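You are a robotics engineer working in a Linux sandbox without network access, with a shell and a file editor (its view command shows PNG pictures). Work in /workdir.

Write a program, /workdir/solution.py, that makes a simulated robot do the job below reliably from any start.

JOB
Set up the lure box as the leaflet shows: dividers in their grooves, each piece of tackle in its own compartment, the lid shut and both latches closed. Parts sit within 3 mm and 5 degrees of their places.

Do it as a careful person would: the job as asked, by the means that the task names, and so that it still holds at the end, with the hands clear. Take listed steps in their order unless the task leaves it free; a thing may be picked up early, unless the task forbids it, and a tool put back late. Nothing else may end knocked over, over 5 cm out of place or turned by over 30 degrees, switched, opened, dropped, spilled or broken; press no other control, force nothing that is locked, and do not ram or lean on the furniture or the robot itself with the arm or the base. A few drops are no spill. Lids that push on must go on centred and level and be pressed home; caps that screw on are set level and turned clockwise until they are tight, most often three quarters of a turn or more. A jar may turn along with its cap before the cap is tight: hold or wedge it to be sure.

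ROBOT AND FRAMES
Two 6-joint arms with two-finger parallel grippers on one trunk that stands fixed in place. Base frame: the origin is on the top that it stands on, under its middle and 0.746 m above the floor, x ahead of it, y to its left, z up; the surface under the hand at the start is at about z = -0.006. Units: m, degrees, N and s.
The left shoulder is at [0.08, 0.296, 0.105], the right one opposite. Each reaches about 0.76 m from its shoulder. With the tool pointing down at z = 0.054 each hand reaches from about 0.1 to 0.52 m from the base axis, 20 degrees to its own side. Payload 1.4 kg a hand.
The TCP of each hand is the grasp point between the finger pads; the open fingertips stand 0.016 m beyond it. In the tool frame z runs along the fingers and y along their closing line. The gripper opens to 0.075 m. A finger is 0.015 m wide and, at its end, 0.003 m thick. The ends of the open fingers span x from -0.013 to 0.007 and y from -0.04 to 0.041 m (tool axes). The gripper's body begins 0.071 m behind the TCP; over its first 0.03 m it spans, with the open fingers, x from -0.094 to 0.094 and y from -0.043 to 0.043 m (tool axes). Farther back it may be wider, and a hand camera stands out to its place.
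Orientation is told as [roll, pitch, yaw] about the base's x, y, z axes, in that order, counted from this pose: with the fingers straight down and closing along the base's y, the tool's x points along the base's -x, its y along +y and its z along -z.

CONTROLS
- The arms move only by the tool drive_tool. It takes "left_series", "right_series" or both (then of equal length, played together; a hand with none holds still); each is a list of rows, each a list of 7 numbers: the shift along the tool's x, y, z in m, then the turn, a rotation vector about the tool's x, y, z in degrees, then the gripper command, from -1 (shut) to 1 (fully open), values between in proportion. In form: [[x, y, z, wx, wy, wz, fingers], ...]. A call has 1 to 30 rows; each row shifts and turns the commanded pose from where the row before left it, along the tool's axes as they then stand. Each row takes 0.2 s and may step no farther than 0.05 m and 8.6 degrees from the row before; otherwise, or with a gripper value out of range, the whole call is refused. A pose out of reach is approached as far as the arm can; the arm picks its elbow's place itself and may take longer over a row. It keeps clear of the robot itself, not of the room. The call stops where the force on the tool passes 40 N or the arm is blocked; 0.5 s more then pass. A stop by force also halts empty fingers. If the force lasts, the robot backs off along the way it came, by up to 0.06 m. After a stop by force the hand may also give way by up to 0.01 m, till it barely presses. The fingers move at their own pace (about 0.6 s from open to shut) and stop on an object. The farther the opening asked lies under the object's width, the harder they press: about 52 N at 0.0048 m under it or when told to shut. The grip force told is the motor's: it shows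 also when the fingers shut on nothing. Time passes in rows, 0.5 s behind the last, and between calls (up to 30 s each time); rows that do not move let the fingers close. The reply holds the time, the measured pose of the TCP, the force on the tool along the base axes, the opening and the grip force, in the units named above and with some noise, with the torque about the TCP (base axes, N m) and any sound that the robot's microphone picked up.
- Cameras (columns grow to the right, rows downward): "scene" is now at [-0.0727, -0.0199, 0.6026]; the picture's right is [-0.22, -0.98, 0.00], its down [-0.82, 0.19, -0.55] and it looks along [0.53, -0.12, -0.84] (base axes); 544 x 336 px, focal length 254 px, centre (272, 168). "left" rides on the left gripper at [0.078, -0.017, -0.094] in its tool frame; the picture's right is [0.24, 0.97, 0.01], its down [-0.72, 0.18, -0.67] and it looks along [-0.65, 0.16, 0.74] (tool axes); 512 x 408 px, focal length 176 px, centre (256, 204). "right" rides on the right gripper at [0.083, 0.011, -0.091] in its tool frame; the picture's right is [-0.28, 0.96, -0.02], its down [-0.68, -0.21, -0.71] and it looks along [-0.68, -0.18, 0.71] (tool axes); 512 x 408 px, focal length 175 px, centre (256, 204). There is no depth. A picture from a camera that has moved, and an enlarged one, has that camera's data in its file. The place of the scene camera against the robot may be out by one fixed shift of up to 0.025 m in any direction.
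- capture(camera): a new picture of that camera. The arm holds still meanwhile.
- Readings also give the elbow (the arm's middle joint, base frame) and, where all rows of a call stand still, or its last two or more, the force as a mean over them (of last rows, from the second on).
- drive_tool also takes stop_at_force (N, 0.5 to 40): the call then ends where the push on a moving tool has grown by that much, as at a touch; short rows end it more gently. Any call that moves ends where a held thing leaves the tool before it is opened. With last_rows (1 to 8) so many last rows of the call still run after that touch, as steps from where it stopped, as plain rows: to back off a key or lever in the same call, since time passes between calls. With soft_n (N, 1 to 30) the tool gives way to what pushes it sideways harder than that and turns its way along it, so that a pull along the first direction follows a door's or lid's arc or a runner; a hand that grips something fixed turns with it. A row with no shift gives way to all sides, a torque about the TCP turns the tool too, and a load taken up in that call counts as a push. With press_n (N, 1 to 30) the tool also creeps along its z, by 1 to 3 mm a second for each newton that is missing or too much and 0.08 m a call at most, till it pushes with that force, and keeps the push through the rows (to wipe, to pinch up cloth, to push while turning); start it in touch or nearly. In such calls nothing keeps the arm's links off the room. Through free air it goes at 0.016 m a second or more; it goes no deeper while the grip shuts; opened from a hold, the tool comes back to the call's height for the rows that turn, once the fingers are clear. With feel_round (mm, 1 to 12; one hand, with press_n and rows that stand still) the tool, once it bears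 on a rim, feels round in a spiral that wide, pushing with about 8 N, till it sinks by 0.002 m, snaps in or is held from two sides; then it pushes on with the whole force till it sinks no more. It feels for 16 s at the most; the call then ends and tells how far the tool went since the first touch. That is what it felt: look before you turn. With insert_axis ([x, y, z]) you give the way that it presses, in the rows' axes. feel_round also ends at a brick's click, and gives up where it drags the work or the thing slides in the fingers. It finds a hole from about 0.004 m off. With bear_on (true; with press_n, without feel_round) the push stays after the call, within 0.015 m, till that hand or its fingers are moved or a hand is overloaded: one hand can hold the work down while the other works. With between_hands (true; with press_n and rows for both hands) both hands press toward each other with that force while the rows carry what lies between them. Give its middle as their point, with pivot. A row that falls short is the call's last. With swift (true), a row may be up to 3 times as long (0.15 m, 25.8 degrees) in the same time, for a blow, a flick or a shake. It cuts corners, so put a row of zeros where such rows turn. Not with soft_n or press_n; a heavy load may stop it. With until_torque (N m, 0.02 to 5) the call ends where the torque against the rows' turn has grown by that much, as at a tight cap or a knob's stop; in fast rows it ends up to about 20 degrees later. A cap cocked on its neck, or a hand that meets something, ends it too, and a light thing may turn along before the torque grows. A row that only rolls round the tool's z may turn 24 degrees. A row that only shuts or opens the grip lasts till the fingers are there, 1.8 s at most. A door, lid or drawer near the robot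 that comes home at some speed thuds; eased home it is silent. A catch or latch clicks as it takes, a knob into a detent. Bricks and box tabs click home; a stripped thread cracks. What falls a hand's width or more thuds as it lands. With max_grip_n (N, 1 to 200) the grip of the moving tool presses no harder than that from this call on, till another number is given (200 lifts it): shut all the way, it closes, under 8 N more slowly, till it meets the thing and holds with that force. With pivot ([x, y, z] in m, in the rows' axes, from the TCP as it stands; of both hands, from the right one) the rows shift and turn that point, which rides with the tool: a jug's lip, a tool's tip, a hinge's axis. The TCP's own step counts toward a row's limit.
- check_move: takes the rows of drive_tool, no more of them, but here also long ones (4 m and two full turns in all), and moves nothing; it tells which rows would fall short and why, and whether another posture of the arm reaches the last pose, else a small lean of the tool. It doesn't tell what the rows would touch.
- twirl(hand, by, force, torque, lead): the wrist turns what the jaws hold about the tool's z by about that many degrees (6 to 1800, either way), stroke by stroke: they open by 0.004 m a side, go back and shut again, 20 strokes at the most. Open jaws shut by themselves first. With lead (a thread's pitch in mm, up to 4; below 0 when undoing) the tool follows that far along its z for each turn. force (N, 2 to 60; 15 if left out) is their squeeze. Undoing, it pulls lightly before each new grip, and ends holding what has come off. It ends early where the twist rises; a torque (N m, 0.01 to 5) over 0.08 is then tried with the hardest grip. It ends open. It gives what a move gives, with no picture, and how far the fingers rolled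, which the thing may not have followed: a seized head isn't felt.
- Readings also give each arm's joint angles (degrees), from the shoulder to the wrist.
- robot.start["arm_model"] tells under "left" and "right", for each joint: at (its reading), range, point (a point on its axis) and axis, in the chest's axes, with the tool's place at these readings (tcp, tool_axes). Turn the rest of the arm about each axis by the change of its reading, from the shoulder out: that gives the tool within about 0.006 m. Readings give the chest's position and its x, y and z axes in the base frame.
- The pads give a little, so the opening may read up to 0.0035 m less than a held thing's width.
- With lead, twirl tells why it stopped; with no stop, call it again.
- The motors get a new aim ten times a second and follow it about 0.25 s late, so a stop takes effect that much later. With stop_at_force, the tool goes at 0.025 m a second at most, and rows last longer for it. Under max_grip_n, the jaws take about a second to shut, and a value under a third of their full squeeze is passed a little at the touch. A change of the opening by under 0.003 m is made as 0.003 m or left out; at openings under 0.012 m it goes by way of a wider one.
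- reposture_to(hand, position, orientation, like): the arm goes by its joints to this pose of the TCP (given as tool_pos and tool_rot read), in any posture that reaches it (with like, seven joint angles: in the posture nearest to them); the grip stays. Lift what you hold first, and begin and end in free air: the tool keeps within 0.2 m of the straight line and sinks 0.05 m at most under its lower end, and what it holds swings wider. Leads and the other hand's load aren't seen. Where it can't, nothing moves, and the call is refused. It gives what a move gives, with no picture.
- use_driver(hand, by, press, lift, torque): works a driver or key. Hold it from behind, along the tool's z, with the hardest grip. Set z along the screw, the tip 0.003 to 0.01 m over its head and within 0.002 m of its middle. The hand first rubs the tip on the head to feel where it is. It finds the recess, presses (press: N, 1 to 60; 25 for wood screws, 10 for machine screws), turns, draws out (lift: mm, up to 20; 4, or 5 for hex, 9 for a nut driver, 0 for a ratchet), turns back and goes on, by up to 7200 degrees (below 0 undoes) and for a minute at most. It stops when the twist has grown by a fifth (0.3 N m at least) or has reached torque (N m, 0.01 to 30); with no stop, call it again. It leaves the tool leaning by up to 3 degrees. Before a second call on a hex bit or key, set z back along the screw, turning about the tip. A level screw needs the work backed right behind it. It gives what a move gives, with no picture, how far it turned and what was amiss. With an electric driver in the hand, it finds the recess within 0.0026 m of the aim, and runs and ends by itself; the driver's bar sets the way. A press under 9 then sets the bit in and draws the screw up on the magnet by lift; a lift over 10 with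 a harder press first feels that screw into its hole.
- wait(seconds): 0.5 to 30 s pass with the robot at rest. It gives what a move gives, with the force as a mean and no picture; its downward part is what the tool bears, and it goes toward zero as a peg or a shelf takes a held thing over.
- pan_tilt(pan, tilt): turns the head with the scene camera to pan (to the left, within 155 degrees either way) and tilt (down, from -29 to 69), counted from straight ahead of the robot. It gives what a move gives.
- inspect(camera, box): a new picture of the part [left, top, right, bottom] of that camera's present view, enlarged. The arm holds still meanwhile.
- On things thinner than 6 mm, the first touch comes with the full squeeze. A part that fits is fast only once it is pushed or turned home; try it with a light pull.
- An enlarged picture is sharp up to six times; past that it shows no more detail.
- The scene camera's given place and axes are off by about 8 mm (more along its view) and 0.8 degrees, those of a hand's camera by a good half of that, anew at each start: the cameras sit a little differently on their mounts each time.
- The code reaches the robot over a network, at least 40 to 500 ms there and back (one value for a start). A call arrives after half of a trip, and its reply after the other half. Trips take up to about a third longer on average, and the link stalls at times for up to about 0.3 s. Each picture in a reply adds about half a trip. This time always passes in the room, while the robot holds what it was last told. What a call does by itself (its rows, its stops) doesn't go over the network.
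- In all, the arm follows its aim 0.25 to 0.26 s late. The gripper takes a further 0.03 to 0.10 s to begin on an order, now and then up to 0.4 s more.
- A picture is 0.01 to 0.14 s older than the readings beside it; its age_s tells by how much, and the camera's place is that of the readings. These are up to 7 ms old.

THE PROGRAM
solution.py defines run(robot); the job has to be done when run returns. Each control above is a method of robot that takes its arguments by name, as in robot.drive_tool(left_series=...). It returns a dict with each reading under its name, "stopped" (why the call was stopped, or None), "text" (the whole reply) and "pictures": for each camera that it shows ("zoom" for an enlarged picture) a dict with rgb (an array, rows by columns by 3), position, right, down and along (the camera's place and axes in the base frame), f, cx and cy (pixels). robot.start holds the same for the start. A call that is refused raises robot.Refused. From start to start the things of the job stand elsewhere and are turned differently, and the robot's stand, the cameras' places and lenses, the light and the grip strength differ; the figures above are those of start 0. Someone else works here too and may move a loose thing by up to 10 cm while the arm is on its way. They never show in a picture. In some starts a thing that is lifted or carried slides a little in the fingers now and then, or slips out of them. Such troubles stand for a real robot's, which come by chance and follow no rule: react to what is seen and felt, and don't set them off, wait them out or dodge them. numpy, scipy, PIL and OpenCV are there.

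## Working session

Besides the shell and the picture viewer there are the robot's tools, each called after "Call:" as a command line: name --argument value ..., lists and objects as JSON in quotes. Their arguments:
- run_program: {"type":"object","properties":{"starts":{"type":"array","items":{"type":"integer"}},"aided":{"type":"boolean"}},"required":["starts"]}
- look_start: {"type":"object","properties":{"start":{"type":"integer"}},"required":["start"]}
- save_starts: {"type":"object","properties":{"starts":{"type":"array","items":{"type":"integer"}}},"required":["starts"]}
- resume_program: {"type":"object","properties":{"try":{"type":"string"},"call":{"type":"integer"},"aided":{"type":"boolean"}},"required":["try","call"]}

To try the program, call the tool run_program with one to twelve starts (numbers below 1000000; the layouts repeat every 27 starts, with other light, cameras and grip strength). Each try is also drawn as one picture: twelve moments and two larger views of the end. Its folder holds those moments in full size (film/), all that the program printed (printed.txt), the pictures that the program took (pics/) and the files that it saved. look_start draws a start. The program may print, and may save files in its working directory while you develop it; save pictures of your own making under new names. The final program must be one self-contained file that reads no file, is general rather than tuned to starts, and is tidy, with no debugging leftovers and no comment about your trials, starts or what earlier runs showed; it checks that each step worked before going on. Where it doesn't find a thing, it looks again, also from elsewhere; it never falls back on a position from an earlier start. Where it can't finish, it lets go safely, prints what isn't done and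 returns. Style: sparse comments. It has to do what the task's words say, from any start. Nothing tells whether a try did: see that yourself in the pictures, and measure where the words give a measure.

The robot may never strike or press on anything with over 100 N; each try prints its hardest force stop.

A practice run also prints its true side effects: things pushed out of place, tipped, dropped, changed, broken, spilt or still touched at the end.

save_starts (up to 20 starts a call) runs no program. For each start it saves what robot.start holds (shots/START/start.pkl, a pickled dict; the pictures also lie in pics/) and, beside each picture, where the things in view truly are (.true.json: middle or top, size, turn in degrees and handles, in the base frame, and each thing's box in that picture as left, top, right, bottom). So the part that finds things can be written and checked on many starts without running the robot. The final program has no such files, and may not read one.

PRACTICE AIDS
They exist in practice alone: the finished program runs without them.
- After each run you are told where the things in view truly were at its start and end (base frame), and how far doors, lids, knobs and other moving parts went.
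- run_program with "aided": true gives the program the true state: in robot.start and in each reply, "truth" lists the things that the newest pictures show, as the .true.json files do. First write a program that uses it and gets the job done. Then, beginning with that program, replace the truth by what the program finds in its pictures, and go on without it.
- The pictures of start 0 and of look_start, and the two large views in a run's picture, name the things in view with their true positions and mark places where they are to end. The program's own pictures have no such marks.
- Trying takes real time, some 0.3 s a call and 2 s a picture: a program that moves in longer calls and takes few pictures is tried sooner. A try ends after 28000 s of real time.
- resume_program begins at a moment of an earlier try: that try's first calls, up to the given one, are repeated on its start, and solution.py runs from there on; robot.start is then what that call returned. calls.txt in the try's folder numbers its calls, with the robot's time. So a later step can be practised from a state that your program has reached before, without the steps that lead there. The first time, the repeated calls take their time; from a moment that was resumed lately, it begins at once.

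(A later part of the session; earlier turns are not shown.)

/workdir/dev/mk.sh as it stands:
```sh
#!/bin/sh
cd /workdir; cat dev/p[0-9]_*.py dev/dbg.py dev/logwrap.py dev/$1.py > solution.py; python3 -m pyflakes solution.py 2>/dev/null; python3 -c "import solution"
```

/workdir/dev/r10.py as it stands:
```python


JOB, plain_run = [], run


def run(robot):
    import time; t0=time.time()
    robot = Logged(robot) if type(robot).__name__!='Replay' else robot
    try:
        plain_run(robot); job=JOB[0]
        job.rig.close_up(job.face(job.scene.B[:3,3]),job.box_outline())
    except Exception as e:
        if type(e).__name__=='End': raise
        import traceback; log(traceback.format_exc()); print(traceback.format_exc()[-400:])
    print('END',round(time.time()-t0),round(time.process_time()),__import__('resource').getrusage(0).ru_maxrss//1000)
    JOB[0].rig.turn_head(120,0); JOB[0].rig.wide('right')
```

```bash
cd /workdir/dev; OMP_NUM_THREADS=1 timeout 570 python3 f1.py 033 029_start11; cat snap.py; cat logwrap.py dbg.py
```

```text
033_start217 0.64  ls:-- oc:2 rb:-- sst:2 yb:-- st:-- bc:4 wc:11
033_start219 0.61  ls:2 oc:3 rb:3 sst:2 yb:2 st:2 bc:5 wc:3
033_start221 0.66  ls:1 oc:4 rb:2 sst:1 yb:0 st:0 bc:3 wc:2
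033_start224 0.58  ls:3 oc:3 rb:3 sst:2 yb:4 st:1 bc:2 wc:3
033_start238 0.64  ls:5 oc:2 rb:3 sst:3 yb:-- st:3 bc:7 wc:2
033_start241 0.56  ls:5 oc:1 rb:3 sst:2 yb:5 st:1 bc:4 wc:4
029_start110 0.57  ls:8 oc:1 rb:4 sst:3 yb:6 st:1 bc:2 wc:2
029_start112 0.59  ls:4 oc:5 rb:7 sst:6 yb:6 st:2 bc:6 wc:5
029_start114 0.64  ls:2 oc:6 rb:3 sst:2 yb:1 st:1 bc:3 wc:6
029_start115 0.65  ls:4 oc:4 rb:1 sst:2 yb:3 st:2 bc:6 wc:5
029_start116 0.59  ls:2 oc:4 rb:2 sst:2 yb:2 st:1 bc:3 wc:2
029_start117 0.57  ls:1 oc:1 rb:0 sst:1 yb:0 st:1 bc:4 wc:2
029_start118 0.65  ls:1 oc:2 rb:3 sst:2 yb:3 st:2 bc:1 wc:2
"""snap.py run... : replays runs with their own code, pickles the Job at the entry of chosen methods.
snaps(run, method) then yields (call, job, args) made of the PRESENT code, wired to the logged replies."""
import sys,io,types,pickle,importlib.util,contextlib
import lib
from lib import *
METHODS='sight sight_held stow locate check_seats shut_lid close_latch recover keep survey fit_divider sight_box find_box put_back'.split()
class Pk(pickle.Pickler):
    def persistent_id(s,o):
        if isinstance(o,(types.FunctionType,Replay,types.GeneratorType,itertools.chain)) or type(o).__name__ in('View','Shape'): return 'x'
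        if isinstance(o,np.ndarray) and o.size>1e5: return 'x'
class Un(pickle.Unpickler):
    def persistent_load(s,i): return None
    def find_class(s,m,n): return getattr(lib,n) if m=='sol' else super().find_class(m,n)
class Truthful(Replay):
    last_text=''
    @property
    def seen_truth(s):
        now=[]; k=s.i
        while k>0 and not(now and s.L[k][1]=='drive_tool'): now+=(s.L[k][3].get('truth') or [])*bool(s.L[k][3].get('pictures')); k-=1
        return dict(now=now,**{'box':t for t in now if t['name']=='lure box'})
def make(run,until=1100):
    spec=importlib.util.spec_from_file_location('sol',f'/workdir/runs/{run}/solution.py'); S=importlib.util.module_from_spec(spec); sys.modules['sol']=S; spec.loader.exec_module(S)
    R=Replay(run); R.L=R.L[:until]; R.__dict__.update(seen_truth=None,last_text=''); out=[]
    for m in METHODS:
        def new(self,*a,m=m,old=getattr(S.Job,m,None)):
            f=io.BytesIO(); Pk(f).dump((self,a)); out.append((m,R.i,f.getvalue()))
            for e in R.L[1:max(1,R.i-30)]:
                for p in e[3].get('pictures',{}).values(): p.pop('rgb',0)
            return old(self,*a)
        setattr(S.Job,m,new)
    try:
        with contextlib.redirect_stdout(io.StringIO()): S.run(R)
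    except Replay.End: pass
    pickle.dump(out,open(f'/workdir/runs/{run}/snaps.pkl','wb')); print(run,R.i,len(R.L),len(out))
def snaps(run,method,lo=0,hi=1e9):
    if not os.path.exists(f'/workdir/runs/{run}/snaps.pkl'): make(run)
    R=Truthful(run); fresh={t.name:t for t in tackle_list()}
    for m,i,b in pickle.load(open(f'/workdir/runs/{run}/snaps.pkl','rb')):
        if m==method and lo<=i<=hi:
            job,a=Un(io.BytesIO(b)).load(); R.i=i; job.rig.robot=R; job.rig.lenses=dict(R.start['pictures'])
            for t in job.scene.tackle: t.__dict__.update(fresh[t.name].__dict__)
            yield i,job,a
def watch(ims,keep=lambda:True):
    """draws every outline fit into ims"""
    old=lib.match
    def match(views,parts,T,sigma,screens=(),pivot=(0,0,0)):
        T1,q=old(views,parts,T,sigma,screens,pivot)
        for v in views if keep() else []:
            im=show(v)
            for s,at in parts: draw_shape(im,v,s,T@at,screens,(255,0,0)); draw_shape(im,v,s,T1@at,screens,(0,255,0))
            cv2.putText(im,'q%.2f'%q,(5,20),0,.6,(255,0,255),2); ims.append(im)
        return T1,q
    lib.match=match
if __name__=='__main__':
    from multiprocessing import Pool
    with Pool(2,maxtasksperchild=1) as P: P.map(make,sys.argv[1:],1)


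class Logged:
    def __init__(self, robot):
        import pickle
        self._r, self.start, self.Refused, self.n = robot, robot.start, robot.Refused, 0
        self._f = open('log.pkl', 'wb'); self._p = pickle; self.seen_truth = {}; self.t = 0
        self._put('start', {}, robot.start)
        out = open('out.txt', 'w')
        LOG[:] = [lambda text: (out.write('%d %.0f %s\n' % (self.n, self.t, text)), out.flush())]

    def _put(self, name, kw, r):
        d = dict(r); self.last_text = r.get('text', '')
        self.t = d.get('time_s', self.t)
        if d.get('truth') and d.get('pictures'):
            self.seen_truth['now'] = (d['truth'] if name == 'capture' and self.moved else d['truth'] + self.seen_truth.get('now', []))
            self.moved = False
            for t in d['truth']:
                if t['name'] == 'lure box': self.seen_truth['box'] = t
        if name == 'drive_tool': self.moved = True
        if d.get('heard'): log('HEARD', d['heard'])
        if d.get('stopped'): log('STOPPED', d['stopped'])
        d['pictures'] = {k: {a: b for a, b in v.items() if a != 'rgb'} for k, v in r.get('pictures', {}).items()}
        self._p.dump((self.n, name, kw, d), self._f); self._f.flush()

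    def note(self, name, **kw):
        self._p.dump((self.n, 'note:' + name, kw, {}), self._f); self._f.flush()

    def __getattr__(self, name):
        def call(**kw):
            self.n += 1
            r = getattr(self._r, name)(**kw)
            self._put(name, kw, r)
            return r
        return call


MM = np.array([1e3] * 3 + [57.3] * 3)
LOG = []


def local(A, B):
    D = inv(A) @ B
    return (np.r_[D[:3, 3], rotvec(D[:3, :3])] * MM).round(1)


def log(*a):
    text = ' '.join('%.3f' % x if isinstance(x, (float, np.floating)) else np.array2string(x, precision=3, suppress_small=True, max_line_width=300) if isinstance(x, np.ndarray) else str(x) for x in a)
    if LOG:
        LOG[0](text)


def true_pose(t):
    return pose([*t['centre'][:2], t['foot_top_z'][0]], rz(t['yaw']))


def check(job, thing, T):
    """estimate minus truth, in the box's axes"""
    TT = getattr(job.rig.robot, 'seen_truth', None)
    if not isinstance(TT, dict) or 'box' not in TT:
        return ''
    word = thing.name.split()[-1]
    Bt = true_pose(TT['box']) @ pose([0, 0.0035, 0])
    B = job.scene.B
    c = apply(T, [0, 0, getattr(thing, 'height', 0.039) / 2])
    e = [(((c - B[:3, 3]) - (t['centre'] - Bt[:3, 3])) @ B[:3, :3] * 1e3, t) for t in TT['now'] if t['name'].endswith(word)]
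    if not e:
        return 'truth: none'
    e, t = min(e, key=lambda a: norm(a[0]))
    return 'est-truth %s yaw %.1f tilt %s' % (e.round(1), wrap(yaw_of(T) - t['yaw'], 180 if thing.alike else 360) if word in ('divider', 'crankbait') else 0, t.get('tilt'))
```

```bash
cd /workdir/dev; ./mk.sh r10
```

```text
(no output)
```

Call:
run_program --starts '[216,218,219,220,222,223,224,225]' --aided true

```text
start 216: the program ran to its end; ended at 2985 s after 1930 calls; force stops 0; side effects: tb lure blue is still touched; picture: runs/034_start216/film.png
truly, at the start (base frame, m): lure box middle [0.359, -0.044, 0.021], turned 4.0 degrees; divider middle [0.463, -0.333, 0.024], turned -30.0 degrees; divider middle [0.492, -0.35, 0.024], turned -30.0 degrees; divider middle [0.522, -0.367, 0.024], turned -30.0 degrees; divider middle [0.551, -0.384, 0.024], turned -30.0 degrees; divider middle [0.581, -0.401, 0.024], turned -30.0 degrees; divider middle [0.621, -0.397, 0.024], turned -29.0 degrees; round bobber middle [0.33, -0.441, 0.016], turned -35.0 degrees; split shot tub middle [0.531, -0.217, 0.013], turned -176.0 degrees; round bobber middle [0.707, -0.245, 0.016], turned 85.0 degrees; swivel tub middle [0.627, -0.259, 0.013], turned 138.0 degrees; leader spool middle [0.226, -0.245, 0.008], turned -155.0 degrees; small crankbait middle [0.168, 0.064, 0.008], turned -3.0 degrees; small crankbait middle [0.096, 0.1, 0.008], turned -145.0 degrees; small crankbait middle [0.101, -0.046, 0.008], turned 1.0 degrees; lure box lid middle [0.347, 0.103, 0.11], turned to 130.0 degrees (shut 0.0, open 130.0)
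truly, at the end (base frame, m): lure box middle [0.359, -0.046, 0.021], turned 4.0 degrees; divider middle [0.318, -0.088, 0.022], turned 4.0 degrees; divider middle [0.273, -0.09, 0.022], turned -176.0 degrees; divider middle [0.361, -0.084, 0.022], turned -176.0 degrees; divider middle [0.406, -0.081, 0.022], turned 4.0 degrees; divider middle [0.312, -0.005, 0.022], turned 4.0 degrees; divider middle [0.4, 0.002, 0.022], turned 4.0 degrees; round bobber middle [0.25, -0.092, 0.02], turned -31.0 degrees; split shot tub middle [0.296, -0.09, 0.017], turned -171.0 degrees; round bobber middle [0.338, -0.086, 0.02], turned 75.0 degrees; swivel tub middle [0.383, -0.082, 0.017], turned 140.0 degrees; leader spool middle [0.449, -0.079, 0.012], turned 59.0 degrees; small crankbait middle [0.267, -0.009, 0.012], turned 4.0 degrees; small crankbait middle [0.319, 0.25, 0.37], turned -14.0 degrees; lure box lid middle [0.348, 0.1, 0.11], turned to 130.0 degrees (shut 0.0, open 130.0)
truly, parts that move: lure box lid turns from 0 (shut) to 130 (open) degrees: 130 at the start, 130 to 130 on the way, 130 at the end; left lure box latch turns from 0 (shut) to 70 (open) degrees: 70 at the start, 70 to 70 on the way, 70 at the end; right lure box latch turns from 0 (shut) to 70 (open) degrees: 70 at the start, 70 to 70 on the way, 70 at the end
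Could not stow the blue crankbait: the blue crankbait is not to be seen.
Not done: stow the blue crankbait; stow the white crankbait; put the box back; put the divider block back; check the tackle; shut the lid; close the left latch; close the right latch.
END 2722 137 324

start 218: the program ran to its end; ended at 445 s after 322 calls; force stops 0; side effects: none; picture: runs/034_start218/film.png
truly, at the start (base frame, m): lure box middle [0.319, -0.143, 0.014], turned -44.0 degrees; divider middle [0.421, -0.301, 0.017], turned -38.0 degrees; divider middle [0.448, -0.322, 0.017], turned -38.0 degrees; divider middle [0.475, -0.343, 0.017], turned -38.0 degrees; divider middle [0.501, -0.364, 0.017], turned -38.0 degrees; divider middle [0.528, -0.385, 0.017], turned -38.0 degrees; divider middle [0.554, -0.407, 0.017], turned -38.0 degrees; round bobber middle [0.327, -0.357, 0.009], turned 179.0 degrees; split shot tub middle [0.249, -0.25, 0.006], turned 87.0 degrees; round bobber middle [0.416, -0.532, 0.009], turned 133.0 degrees; swivel tub middle [0.114, -0.057, 0.006], turned -123.0 degrees; leader spool middle [0.53, -0.562, 0.001], turned -38.0 degrees; small crankbait middle [0.324, 0.048, 0.001], turned 139.0 degrees; small crankbait middle [0.14, 0.081, 0.001], turned -143.0 degrees; small crankbait middle [0.202, -0.329, 0.001], turned 24.0 degrees; right lure box latch middle [0.301, -0.268, 0.02], turned to 70.0 degrees (shut 0.0, open 70.0)
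truly, at the end (base frame, m): lure box middle [0.318, -0.143, 0.014], turned -44.0 degrees; divider middle [0.26, -0.14, 0.015], turned -44.0 degrees; divider middle [0.291, -0.17, 0.015], turned -44.0 degrees; divider middle [0.228, -0.109, 0.015], turned -44.0 degrees; divider middle [0.323, -0.2, 0.015], turned -44.0 degrees; divider middle [0.318, -0.08, 0.015], turned -44.0 degrees; round bobber middle [0.327, -0.357, 0.009], turned 179.0 degrees; split shot tub middle [0.249, -0.25, 0.006], turned 87.0 degrees; small crankbait middle [0.324, 0.048, 0.001], turned 139.0 degrees; small crankbait middle [0.202, -0.329, 0.001], turned 24.0 degrees; lure box lid middle [0.421, -0.038, 0.103], turned to 130.0 degrees (shut 0.0, open 130.0)
truly, parts that move: right lure box latch turns from 0 (shut) to 70 (open) degrees: 70 at the start, 70 to 70 on the way, 70 at the end; lure box lid turns from 0 (shut) to 130 (open) degrees: 130 at the start, 130 to 130 on the way, 130 at the end; left lure box latch turns from 0 (shut) to 70 (open) degrees: 70 at the start, 70 to 70 on the way, 70 at the end
Could not fit divider 6: the fingers did not get hold of the divider.
Not done: fit divider 6; check the dividers; stow the red bobber; stow the split shot tub; stow the yellow bobber; stow the swivel tub; stow the leader spool; stow the orange crankbait; stow the blue crankbait; stow the white crankbait; put the box back; put the divider block back; check the tackle; shut the lid; close the left latch; close the right latch.
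END 397 37 263

start 219: the program ran to its end; ended at 1181 s after 756 calls; force stops 0; side effects: tb lid is still touched; tb latch left is still touched; picture: runs/034_start219/film.png
truly, at the start (base frame, m): lure box middle [0.283, -0.231, 0.019], turned -51.0 degrees; divider middle [0.448, -0.416, 0.022], turned -81.0 degrees; divider middle [0.453, -0.449, 0.022], turned -81.0 degrees; divider middle [0.458, -0.483, 0.022], turned -81.0 degrees; divider middle [0.464, -0.516, 0.022], turned -81.0 degrees; divider middle [0.469, -0.55, 0.022], turned -81.0 degrees; divider middle [0.474, -0.584, 0.022], turned -81.0 degrees; round bobber middle [0.392, -0.639, 0.013], turned -142.0 degrees; split shot tub middle [0.552, -0.3, 0.01], turned -69.0 degrees; round bobber middle [0.341, -0.504, 0.013], turned 103.0 degrees; swivel tub middle [0.536, -0.37, 0.01], turned -95.0 degrees; leader spool middle [0.205, -0.414, 0.005], turned -63.0 degrees; small crankbait middle [0.207, 0.116, 0.005], turned 14.0 degrees; small crankbait middle [-0.014, -0.222, 0.005], turned 146.0 degrees; small crankbait middle [0.097, -0.08, 0.005], turned -163.0 degrees; right lure box latch middle [0.25, -0.354, 0.024], turned to 70.0 degrees (shut 0.0, open 70.0)
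truly, at the end (base frame, m): lure box middle [0.297, -0.203, 0.019], turned -66.0 degrees; divider middle [0.227, -0.139, 0.02], turned -66.0 degrees; divider middle [0.245, -0.179, 0.02], turned -66.0 degrees; divider middle [0.263, -0.219, 0.02], turned -66.0 degrees; divider middle [0.28, -0.259, 0.02], turned -66.0 degrees; divider middle [0.321, -0.144, 0.02], turned -66.0 degrees; divider middle [0.357, -0.225, 0.02], turned -66.0 degrees; round bobber middle [0.217, -0.118, 0.017], turned 153.0 degrees; split shot tub middle [0.237, -0.159, 0.014], turned -134.0 degrees; round bobber middle [0.254, -0.198, 0.017], turned 37.0 degrees; swivel tub middle [0.27, -0.239, 0.014], turned -161.0 degrees; small crankbait middle [0.301, -0.106, 0.009], turned -65.0 degrees; small crankbait middle [0.337, -0.186, 0.009], turned -65.0 degrees; small crankbait middle [0.374, -0.267, 0.009], turned -65.0 degrees; left lure box latch middle [0.189, -0.17, 0.036], turned to -0.0 degrees (shut 0.0, open 70.0); lure box lid middle [0.299, -0.202, 0.043], turned to -0.0 degrees (shut 0.0, open 130.0)
truly, parts that move: right lure box latch turns from 0 (shut) to 70 (open) degrees: 70 at the start, 70 to 70 on the way, 70 at the end; lure box lid turns from 0 (shut) to 130 (open) degrees: 130 at the start, -0 to 130 on the way, -0 at the end; left lure box latch turns from 0 (shut) to 70 (open) degrees: 70 at the start, -0 to 70 on the way, -0 at the end
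Could not close the left latch: row 1 steps farther than a row can; nothing moved.
Not done: close the left latch; close the right latch.
Could not move the hands clear: there is no free way for the right arm.
END 1152 198 327

start 220: the program ran to its end; ended at 1075 s after 726 calls; force stops 0; side effects: none; picture: runs/034_start220/film.png
truly, at the start (base frame, m): lure box middle [0.394, 0.042, 0.014], turned -27.0 degrees; divider middle [0.358, -0.245, 0.017], turned -54.0 degrees; divider middle [0.378, -0.272, 0.017], turned -54.0 degrees; divider middle [0.398, -0.3, 0.017], turned -54.0 degrees; divider middle [0.418, -0.327, 0.017], turned -54.0 degrees; divider middle [0.438, -0.355, 0.017], turned -54.0 degrees; divider middle [0.457, -0.382, 0.017], turned -54.0 degrees; round bobber middle [0.319, -0.346, 0.009], turned -24.0 degrees; split shot tub middle [0.136, -0.227, 0.006], turned -180.0 degrees; round bobber middle [0.496, -0.254, 0.009], turned -150.0 degrees; swivel tub middle [0.215, -0.042, 0.006], turned 88.0 degrees; leader spool middle [0.257, -0.131, 0.001], turned 5.0 degrees; small crankbait middle [0.137, -0.14, 0.001], turned -5.0 degrees; small crankbait middle [0.085, -0.041, 0.001], turned 26.0 degrees; small crankbait middle [0.159, 0.196, 0.001], turned -54.0 degrees; divider block middle [0.407, -0.313, 0.001], turned -54.0 degrees
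truly, at the end (base frame, m): lure box middle [0.394, 0.043, 0.014], turned -28.0 degrees; divider middle [0.415, -0.011, 0.015], turned -28.0 degrees; divider middle [0.454, 0.063, 0.015], turned -28.0 degrees; divider middle [0.297, 0.05, 0.015], turned -28.0 degrees; divider middle [0.337, 0.03, 0.015], turned -27.0 degrees; divider middle [0.376, 0.009, 0.015], turned -28.0 degrees; divider middle [0.375, 0.103, 0.015], turned -28.0 degrees; round bobber middle [0.277, 0.059, 0.013], turned 129.0 degrees; split shot tub middle [0.318, 0.04, 0.01], turned -163.0 degrees; round bobber middle [0.356, 0.02, 0.013], turned -3.0 degrees; swivel tub middle [0.393, -0.001, 0.01], turned 60.0 degrees; leader spool middle [0.456, -0.031, 0.005], turned 67.0 degrees; small crankbait middle [0.337, 0.122, 0.005], turned -29.0 degrees; small crankbait middle [0.415, 0.081, 0.005], turned -28.0 degrees; small crankbait middle [0.493, 0.04, 0.005], turned -28.0 degrees; lure box lid middle [0.395, 0.045, 0.039], turned to -0.0 degrees (shut 0.0, open 130.0)
truly, parts that move: lure box lid turns from 0 (shut) to 130 (open) degrees: 130 at the start, -0 to 130 on the way, -0 at the end; right lure box latch turns from 0 (shut) to 70 (open) degrees: 70 at the start, -0 to 70 on the way, -0 at the end; left lure box latch turns from 0 (shut) to 70 (open) degrees: 70 at the start, 0 to 70 on the way, -0 at the end
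END 960 74 322

start 222: the program ran to its end; ended at 1107 s after 780 calls; force stops 0; side effects: none; picture: runs/034_start222/film.png
truly, at the start (base frame, m): lure box middle [0.347, -0.108, 0.021], turned -54.0 degrees; divider middle [0.31, -0.347, 0.024], turned -42.0 degrees; divider middle [0.342, -0.362, 0.024], turned -43.0 degrees; divider middle [0.369, -0.384, 0.024], turned -42.0 degrees; divider middle [0.386, -0.415, 0.024], turned -42.0 degrees; divider middle [0.412, -0.438, 0.024], turned -42.0 degrees; divider middle [0.437, -0.461, 0.024], turned -42.0 degrees; split shot tub middle [0.268, -0.313, 0.012], turned -9.0 degrees; round bobber middle [0.491, -0.284, 0.015], turned -109.0 degrees; swivel tub middle [0.584, -0.21, 0.012], turned -110.0 degrees; leader spool middle [0.203, -0.239, 0.007], turned -19.0 degrees; small crankbait middle [0.181, -0.008, 0.007], turned -124.0 degrees; small crankbait middle [0.11, 0.08, 0.007], turned -49.0 degrees; small crankbait middle [0.161, 0.169, 0.007], turned 133.0 degrees; right lure box latch middle [0.307, -0.228, 0.026], turned to 70.0 degrees (shut 0.0, open 70.0); divider block middle [0.373, -0.403, 0.007], turned -42.0 degrees
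truly, at the end (base frame, m): lure box middle [0.347, -0.106, 0.021], turned -55.0 degrees; divider middle [0.409, -0.115, 0.022], turned -54.0 degrees; divider middle [0.358, -0.043, 0.022], turned -55.0 degrees; divider middle [0.316, -0.128, 0.022], turned -54.0 degrees; divider middle [0.341, -0.164, 0.022], turned -55.0 degrees; divider middle [0.29, -0.092, 0.022], turned -55.0 degrees; divider middle [0.264, -0.056, 0.022], turned 126.0 degrees; round bobber middle [0.252, -0.04, 0.019], turned 146.0 degrees; split shot tub middle [0.277, -0.074, 0.016], turned -93.0 degrees; round bobber middle [0.302, -0.112, 0.019], turned 18.0 degrees; swivel tub middle [0.329, -0.145, 0.016], turned -164.0 degrees; leader spool middle [0.367, -0.199, 0.011], turned -58.0 degrees; small crankbait middle [0.331, -0.009, 0.011], turned -55.0 degrees; small crankbait middle [0.382, -0.081, 0.011], turned -54.0 degrees; small crankbait middle [0.435, -0.152, 0.011], turned -55.0 degrees
truly, parts that move: right lure box latch turns from 0 (shut) to 70 (open) degrees: 70 at the start, -0 to 70 on the way, -0 at the end; lure box lid turns from 0 (shut) to 130 (open) degrees: 130 at the start, 74.6 to 130 on the way, 74.6 at the end; left lure box latch turns from 0 (shut) to 70 (open) degrees: 70 at the start, -0 to 70 on the way, -0 at the end
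END 979 76 327

start 223: the program ran to its end; ended at 1463 s after 884 calls; force stops 0; side effects: none; picture: runs/034_start223/film.png
truly, at the start (base frame, m): lure box middle [0.346, -0.062, 0.016], turned -42.0 degrees; divider middle [0.43, -0.313, 0.019], turned -39.0 degrees; divider middle [0.456, -0.334, 0.019], turned -39.0 degrees; divider middle [0.483, -0.356, 0.019], turned -39.0 degrees; divider middle [0.509, -0.377, 0.019], turned -39.0 degrees; divider middle [0.536, -0.399, 0.019], turned -39.0 degrees; divider middle [0.562, -0.42, 0.019], turned -39.0 degrees; round bobber middle [0.495, -0.186, 0.011], turned -95.0 degrees; split shot tub middle [0.304, -0.251, 0.008], turned -120.0 degrees; round bobber middle [0.625, -0.296, 0.011], turned -123.0 degrees; swivel tub middle [0.611, -0.167, 0.008], turned -134.0 degrees; leader spool middle [0.03, -0.158, 0.003], turned 153.0 degrees; small crankbait middle [0.199, -0.117, 0.003], turned 140.0 degrees; small crankbait middle [0.155, 0.089, 0.003], turned -100.0 degrees; small crankbait middle [0.343, 0.179, 0.003], turned 163.0 degrees; right lure box latch middle [0.333, -0.188, 0.022], turned to 70.0 degrees (shut 0.0, open 70.0)
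truly, at the end (base frame, m): lure box middle [0.345, -0.062, 0.016], turned -42.0 degrees; divider middle [0.287, -0.061, 0.017], turned -42.0 degrees; divider middle [0.254, -0.032, 0.017], turned -42.0 degrees; divider middle [0.319, -0.091, 0.017], turned -42.0 degrees; divider middle [0.352, -0.12, 0.017], turned -42.0 degrees; divider middle [0.343, 0.001, 0.017], turned -42.0 degrees; divider middle [0.409, -0.058, 0.017], turned -42.0 degrees; round bobber middle [0.237, -0.017, 0.015], turned 44.0 degrees; split shot tub middle [0.271, -0.046, 0.012], turned -161.0 degrees; round bobber middle [0.303, -0.075, 0.015], turned -165.0 degrees; swivel tub middle [0.337, -0.106, 0.012], turned 168.0 degrees; leader spool middle [0.388, -0.149, 0.007], turned 127.0 degrees; small crankbait middle [0.308, 0.029, 0.007], turned -41.0 degrees; small crankbait middle [0.373, -0.029, 0.007], turned -41.0 degrees; small crankbait middle [0.343, 0.179, 0.003], turned 163.0 degrees; lure box lid middle [0.443, 0.047, 0.105], turned to 130.0 degrees (shut 0.0, open 130.0)
truly, parts that move: right lure box latch turns from 0 (shut) to 70 (open) degrees: 70 at the start, 70 to 70 on the way, 70 at the end; lure box lid turns from 0 (shut) to 130 (open) degrees: 130 at the start, 130 to 130 on the way, 130 at the end; left lure box latch turns from 0 (shut) to 70 (open) degrees: 70 at the start, 70 to 70 on the way, 70 at the end
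Could not stow the white crankbait: the white crankbait is not where it was.
Not done: stow the white crankbait; put the box back; put the divider block back; check the tackle; shut the lid; close the left latch; close the right latch.
END 1133 79 322

start 224: the program ran to its end; ended at 1330 s after 849 calls; force stops 0; side effects: none; picture: runs/034_start224/film.png
truly, at the start (base frame, m): lure box middle [0.335, -0.082, 0.016], turned 50.0 degrees; divider middle [0.426, -0.294, 0.019], turned -37.0 degrees; divider middle [0.453, -0.315, 0.019], turned -37.0 degrees; divider middle [0.481, -0.335, 0.019], turned -37.0 degrees; divider middle [0.508, -0.355, 0.019], turned -37.0 degrees; divider middle [0.535, -0.376, 0.019], turned -37.0 degrees; divider middle [0.562, -0.396, 0.019], turned -37.0 degrees; round bobber middle [0.291, -0.284, 0.01], turned 21.0 degrees; split shot tub middle [0.498, -0.17, 0.007], turned -163.0 degrees; round bobber middle [0.417, -0.436, 0.01], turned 143.0 degrees; swivel tub middle [0.149, 0.003, 0.007], turned 104.0 degrees; leader spool middle [0.646, -0.326, 0.002], turned -34.0 degrees; small crankbait middle [0.215, 0.026, 0.002], turned -38.0 degrees; small crankbait middle [0.223, 0.18, 0.002], turned -156.0 degrees; small crankbait middle [0.167, -0.294, 0.002], turned 41.0 degrees; left lure box latch middle [0.364, -0.206, 0.021], turned to 70.0 degrees (shut 0.0, open 70.0)
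truly, at the end (base frame, m): lure box middle [0.338, -0.077, 0.016], turned 50.0 degrees; divider middle [0.34, -0.136, 0.017], turned 51.0 degrees; divider middle [0.312, -0.17, 0.017], turned 51.0 degrees; divider middle [0.368, -0.102, 0.017], turned 51.0 degrees; divider middle [0.396, -0.068, 0.017], turned 51.0 degrees; divider middle [0.275, -0.083, 0.017], turned 51.0 degrees; divider middle [0.331, -0.015, 0.017], turned 50.0 degrees; round bobber middle [0.296, -0.188, 0.014], turned 71.0 degrees; split shot tub middle [0.325, -0.152, 0.011], turned -112.0 degrees; round bobber middle [0.353, -0.12, 0.014], turned -166.0 degrees; swivel tub middle [0.382, -0.084, 0.011], turned 78.0 degrees; leader spool middle [0.424, -0.034, 0.006], turned -13.0 degrees; small crankbait middle [0.25, -0.117, 0.006], turned 49.0 degrees; small crankbait middle [0.306, -0.05, 0.006], turned 50.0 degrees; small crankbait middle [0.361, 0.018, 0.006], turned 51.0 degrees
truly, parts that move: left lure box latch turns from 0 (shut) to 70 (open) degrees: 70 at the start, -0 to 70 on the way, -0 at the end; lure box lid turns from 0 (shut) to 130 (open) degrees: 130 at the start, 89.3 to 130 on the way, 89.3 at the end; right lure box latch turns from 0 (shut) to 70 (open) degrees: 70 at the start, -0 to 70 on the way, -0 at the end
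END 1156 81 271

start 225: the program ran to its end; ended at 1910 s after 1455 calls; force stops 0; side effects: none; picture: runs/034_start225/film.png
truly, at the start (base frame, m): lure box middle [0.311, -0.098, 0.015], turned -50.0 degrees; divider middle [0.492, -0.238, 0.018], turned -40.0 degrees; divider middle [0.518, -0.259, 0.018], turned -40.0 degrees; divider middle [0.531, -0.293, 0.018], turned -40.0 degrees; divider middle [0.57, -0.303, 0.018], turned -40.0 degrees; divider middle [0.596, -0.325, 0.018], turned -40.0 degrees; divider middle [0.622, -0.347, 0.018], turned -40.0 degrees; round bobber middle [0.428, -0.007, 0.01], turned 4.0 degrees; split shot tub middle [0.437, -0.375, 0.007], turned 59.0 degrees; round bobber middle [0.629, -0.214, 0.01], turned -62.0 degrees; swivel tub middle [0.328, -0.34, 0.007], turned 132.0 degrees; leader spool middle [0.19, 0.146, 0.002], turned -86.0 degrees; small crankbait middle [0.043, -0.134, 0.002], turned -10.0 degrees; small crankbait middle [0.199, -0.171, 0.002], turned 152.0 degrees; small crankbait middle [0.031, 0.138, 0.002], turned -93.0 degrees; lure box lid middle [0.423, -0.004, 0.104], turned to 130.0 degrees (shut 0.0, open 130.0)
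truly, at the end (base frame, m): lure box middle [0.236, -0.195, 0.015], turned -70.0 degrees; divider middle [0.17, -0.125, 0.016], turned -70.0 degrees; divider middle [0.185, -0.166, 0.016], turned -70.0 degrees; divider middle [0.201, -0.208, 0.016], turned -70.0 degrees; divider middle [0.215, -0.249, 0.016], turned -70.0 degrees; divider middle [0.264, -0.137, 0.016], turned -70.0 degrees; divider middle [0.294, -0.221, 0.016], turned -70.0 degrees; round bobber middle [0.162, -0.105, 0.014], turned 9.0 degrees; split shot tub middle [0.177, -0.147, 0.011], turned 171.0 degrees; round bobber middle [0.193, -0.189, 0.014], turned 19.0 degrees; swivel tub middle [0.207, -0.229, 0.011], turned 137.0 degrees; leader spool middle [0.23, -0.292, 0.006], turned -36.0 degrees; small crankbait middle [0.248, -0.099, 0.006], turned -69.0 degrees; small crankbait middle [0.277, -0.18, 0.006], turned -70.0 degrees
truly, parts that move: lure box lid turns from 0 (shut) to 130 (open) degrees: 130 at the start, 130 to 130 on the way, 130 at the end; right lure box latch turns from 0 (shut) to 70 (open) degrees: 70 at the start, 70 to 70 on the way, 70 at the end; left lure box latch turns from 0 (shut) to 70 (open) degrees: 70 at the start, 70 to 70 on the way, 70 at the end
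Could not stow the white crankbait: the white crankbait is out of reach.
Not done: stow the white crankbait; put the box back; put the divider block back; check the tackle; shut the lid; close the left latch; close the right latch.
END 1521 120 381
```

```bash
cd /workdir/dev; python3 st.py 034
```

```text
216 1924 | d5@190 SLIDE:rack  | yb@392 T:e is no free way for right arm++ many T:e is no free way for right arm++ | oc@518 T: crankbait is not where it was+ | bc@723 T:ait does not go into its place++ many T:ait does not go into its place++ LOST: T:crankbait slipped from fingers T:ue crankbait is not to be seen++++ FAILED:
218 316 | d6@217 SLIDE:rack  T:rs did not get hold of divider+ many T:rs did not get hold of divider++++++++ FAILED:
219 750 | d2@99 SLIDE:box 9 T:ingers did not get hold of box SLIDE:box 9 | bb@647 SLIDE:box 8 | sl@719 H:thud | ll@741 SHORT: H:click FAILED: | hc@750 T:e is no free way for right arm+++++++++++ FAILED:
220 720 | st@268 T:e is no free way for right arm | yb@329 T:low bobber is not where it was | oc@434 T:t get hold of orange crankbait many | sl@663 H:thud | ll@686 H:click+
222 774 | bc@480 T: crankbait is not where it was++ many T: crankbait is not where it was++ | sl@724 H:thud | ll@745 H:click+
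223 878 | yb@346 T:low bobber is not where it was | st@400 T:swivel tub is not where it was T:did not get hold of swivel tub T:swivel tub is not where it was many | wc@636 T: crankbait is not where it was++ many T: crankbait is not where it was++++++++ FAILED:
224 843 | st@354 SLIDE:box 7 many | bb@745 SLIDE:box 1 | sl@792 H:thud | ll@811 H:click+
225 1449 | rb@457 T:red bobber is not to be seen+++++++ SLIDE:box 0 | wc@1382 T: hand gets no good view of box NO: T:hite crankbait is out of reach NO: T:hite crankbait is out of reach many NO: T:hite crankbait is out of reach NO: T:hite crankbait is out of reach NO: T:hite crankbait is out of reach NO: T:hite crankbait is out of reach NO: T:hite crankbait is out of reach NO: T:hite crankbait is out of reach NO: T:hite crankbait is out of reach NO: T:hite crankbait is out of reach NO: T:hite crankbait is out of reach FAILED:
```

View /workdir/runs/034_start220/film.png

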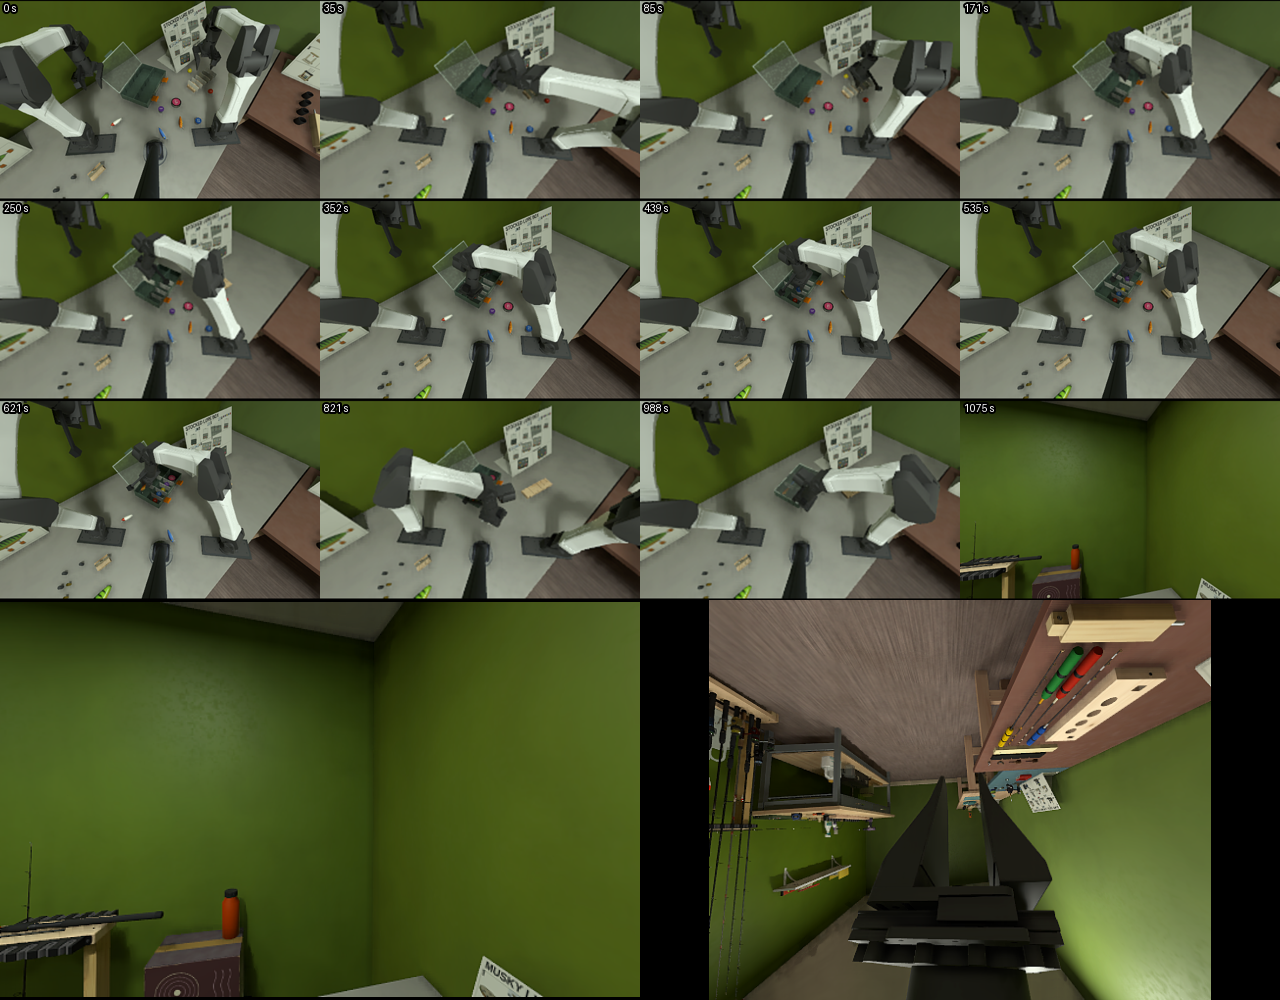

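```bash
cd /workdir/dev; sed -i '/turn_head(120,0)/d' r10.py; cat sh.sh; ./sh.sh 034_start216 380 790 | cut -c1-210 | head -120
```

```text
#!/bin/sh
# sh.sh run from to [exclude]
awk -v a=$2 -v b=$3 '$1>=a && $1<=b' /workdir/runs/$1/out.txt | grep -v " go \| box \| cal ${4:+\|$4}" | awk '{$2="";print}' | sed 's/ \+/ /g; s/est-truth/E/; s/crankbait/bait/; s/\[ /[/g; s/ \]/]/g; s/-0\. /0 /g; s/\b0\. /0 /g; s/ yaw 0.0//; s/ tilt 0$//; s/ None//' | cut -c1-160
381 stopover 7.614 [0.26 0.26 0.001]
385 sight 0.497 False
385 take yellow bobber 9.920 right (-36, -20, 30) 9.920 moved [-1.9 0.6 -0.6 0 0 0.] E [0.7 2.6 -0.9]
391 gripped 0.002 28.900 [11.7, -0.2, -0.8]
392 TROUBLE there is no free way for the right arm
392 plan yellow bobber 9.920 7.442 -inf
392 stopover 7.614 [0.26 0.26 0.001]
392 TROUBLE there is no free way for the right arm
392 plan yellow bobber 9.920 7.442 -inf
392 stopover 7.431 [0.26 0.26 0.001]
392 TROUBLE there is no free way for the right arm
392 plan yellow bobber 9.920 7.442 -inf
392 stopover 7.573 [0.32 0.28 0.001]
392 TROUBLE there is no free way for the right arm
392 plan yellow bobber 9.920 7.442 -inf
392 stopover 6.765 [0.32 0.28 0.001]
392 TROUBLE there is no free way for the right arm
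392 plan yellow bobber 9.920 7.442 -inf
392 stopover 6.747 [0.32 0.28 0.001]
392 TROUBLE there is no free way for the right arm
392 plan yellow bobber 9.920 7.442 -inf
392 stopover 10.014 [0.16 -0.12 0.001]
397 plan yellow bobber 14.000 7.442 9.541
400 sight 0.656 False
400 take yellow bobber 13.550 right (-15, 0, 0) 13.550 moved [1.6 -2.7 0 0 0 0.] E [1.5 -1.4 0.]
404 gripped 0.001 29.400 [-2.3, -0.8, 2.0]
411 held 0.555 [-0.2 -0.3 0.4 0 0 0.] E [1. 0.1 -0.]
417 hover [-0.082 -0.421 43.775]
418 down 0.031 [-0.029 -0.478 0.673] [0.1, 0.2, 2.7]
419 down 0.014 [-1.179 -0.094 -0.413] [0.5, -0.4, 2.8]
420 down 0.003 [0.427 0.689 1.203] [-0.5, 1.6, 3.6]
421 set [-0.194 0.302 1.265]
425 seat yellow bobber 0.709 [-1.4 0.1 0 0 0 0.] E [0.8 0 0.]
425 == stow the swivel tub
425 plan swivel tub 13.100 13.550 -inf
433 stopover 15.828 [0.42 -0.48 0.001]
437 sight 0.524 False
437 take swivel tub 13.100 right (-30, 0, 0) 13.100 moved [-0.7 -1.9 -0.4 0 0 0.] E [0.6 0.2 -0.8]
443 gripped 0.001 30.500 [7.1, 0.9, 0.1]
448 plan swivel tub 14.000 13.550 16.260
451 sight 0.486 False
451 take swivel tub 13.550 right (-15, 0, 0) 13.550 moved [1.3 0.9 -0.4 0 0 0.] E [2.5 1.3 -0.4]
454 gripped 0.001 30.500 [-1.9, -0.8, 2.0]
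461 held 0.671 [-0.6 0 0.4 0 0 0.] E [0.1 0.7 -0.1]
467 hover [-0.313 -0.465 45.601]
468 down 0.031 [-0.597 -0.541 0.905] [0.5, -0.9, 2.3]
469 down 0.014 [-1.044 -0.418 0.415] [0.8, -0.9, 2.8]
470 down 0.003 [-0.207 -0.288 0.688] [0.0, -1.0, 2.4]
477 set [-0.127 0.81 0.922]
481 seat swivel tub 0.545 [-0.9 1.1 0 0 0 0.] E [0.1 0.6 0.]
481 == stow the leader spool
481 plan leader spool 14.000 10.448 12.893
484 found orange bait [0.152 0.068 0.001] 93.251 0.559 0.119
485 sight 0.434 False
485 take leader spool 14.000 right (0, 0, 60) 14.000 moved [0.1 -0.2 0.2 0 0 0.] E [1.9 -0.8 -0.1]
489 gripped 0.001 54.500 [1.4, 1.2, 2.5]
497 held 0.475 [0.6 -0.7 0.7 0 0 0.] E [0.5 1.7 0.7] tilt 1
503 hover [0.363 -0.01 45.192]
504 down 0.031 [-1.974 -0.523 -1.059] [-1.3, -1.3, 0.9]
505 down 0.014 [-1.126 -0.203 -0.558] [-0.8, -1.3, 2.1]
506 down 0.003 [-1.386 -0.346 0.078] [0.2, -1.0, 3.0]
510 set [-0.352 0.216 1.252]
514 seat leader spool 0.354 [-1.1 -0.2 0 0 0 0.] E [0.3 0.7 0.]
514 == stow the orange bait
514 plan orange bait 14.000 14.000 7.846
518 sight 0.044 False
518 found orange bait [0.128 0.014 0.001] 176.934 0.975 0.217
518 take orange bait 5.993 right (-42, 0, 0) moved [-37.9 -54. 0.2 0 0 179.1] E [9.3 -8.4 -0.1] yaw -177.1
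518 TROUBLE the orange bait is not where it was
518 plan orange bait 13.340 14.000 16.008
522 sight 0.305 False
522 found orange bait [0.118 0.023 0.001] -4.877 0.915 0.371
522 take orange bait 13.340 right (-22, 0, 0) moved [10.6 -8. 0 0 0 178.2] E [-0.1 1. -0.] yaw 1.1
522 TROUBLE the orange bait is not where it was
522 plan orange bait 11.388 14.000 6.760
527 found white bait [0.101 -0.048 0.001] -3.417 0.895 0.364
528 sight 0.426 False
528 found orange bait [0.12 0.022 0.001] -6.819 0.987 0.427
528 take orange bait 4.873 right (0, 0, 0) 5.536 moved [2. -0.9 0 0 0 -1.9] E [1.8 -0.2 -0.] yaw -0.8
538 gripped 0.002 18.400 [1.5, 3.3, -1.0]
546 held 0.408 [-0.5 -0.6 0.9 0 -0.6 0.8] E [1.7 1.8 0.2] yaw -0.5
548 hover [-0.343 0.006 43.799]
549 down 0.031 [-0.711 -0.7 0.875] [-0.8, 1.7, 2.7]
550 down 0.014 [-0.802 -0.933 0.762] [-0.2, 0.0, 2.7]
551 down 0.003 [-0.328 -0.452 1.207] [-1.0, 0.7, 2.3]
555 set [-0.075 0.116 0.87]
559 seat orange bait 0.343 [0.3 0.2 0 0 0 -0.2] E [3.3 1.5 0.] yaw 0.5
559 == stow the blue bait
559 plan blue bait 13.340 13.760 13.008
594 sight 0.292 False
594 found blue bait [0.086 0.084 0.002] -145.042 0.737 0.242
594 take blue bait 13.340 left (-22, 0, 0) 13.018 moved [13.4 5.5 1.4 0 0 -0.3] E [-12.3 -15.3 0.] yaw -0.0
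598 gripped 0.001 15.400 [3.2, 0.2, 4.5]
606 held 0.115 [-3. 0.5 -2.3 0 -3.1 1.7] E [12.9 4.7 -2.4] yaw -2.1
609 hover [0.507 -0.253 43.948]
610 down 0.031 [1.195 -0.837 2.199] [0.4, -1.2, 4.0]
611 down 0.014 [2.004 -4.112 2.462] [-0.4, 1.3, 3.3]
612 down 0.003 [1.669 -3.909 5.767] [-0.1, 1.4, 5.3]
619 held 0.148 [1.7 2.7 3.4 0 6.3 -3.1] E [20.1 5.6 -3.5] yaw 3.1 tilt 39
625 hover [0.106 1.021 43.094]
626 down 0.031 [0.542 0.13 0.487] [0.9, 0.9, 3.1]
627 down 0.014 [-0.354 0.735 0.01] [-0.7, -0.1, 1.2]
628 down 0.003 [-0.492 0.872 6.11] [1.0, -1.4, 6.4]
634 held 0.112 [2.5 1.8 2.3 0 6. -1.6] E [21.2 4.6 -3.6] yaw 4.5 tilt 39
640 hover [0.142 -0.657 45.696]
641 down 0.031 [-0.249 0.077 1.179] [-0.4, -0.6, 2.7]
642 down 0.014 [-0.155 0.221 0.248] [-1.3, -1.0, 3.3]
643 down 0.003 [0.065 0.037 5.979] [0.0, -2.9, 7.7]
650 held 0.069 [0.2 1.1 1.2 0 3. 1.6] E [19.2 4.2 -5.6] yaw 7.7 tilt 39
656 hover [-1.157 1.227 43.861]
657 down 0.031 [0.011 -0.762 0.228] [1.2, 0.0, 2.0]
658 down 0.014 [-0.335 -0.446 -0.006] [0.1, 0.0, 3.2]
659 down 0.003 [-0.69 -0.421 5.862] [-0.1, -0.2, 4.7]
666 held 0.116 [2.4 2.4 2.1 0 6.2 -1.2] E [21.7 5.4 -4.8] yaw 5.1 tilt 39
672 hover [0.522 -0.438 44.174]
673 down 0.031 [0.715 -0.716 0.742] [1.5, 0.2, 2.7]
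674 down 0.014 [0.049 -0.076 0.245] [0.1, 0.1, 2.9]
675 down 0.003 [-0.733 0.367 6.085] [0.4, -1.4, 7.1]
681 held 0.079 [0.8 0.8 0.9 0 2.1 0.7] E [19. 3.9 -5.2] yaw 7.0 tilt 39
687 hover [-0.812 -1.377 44.896]
```

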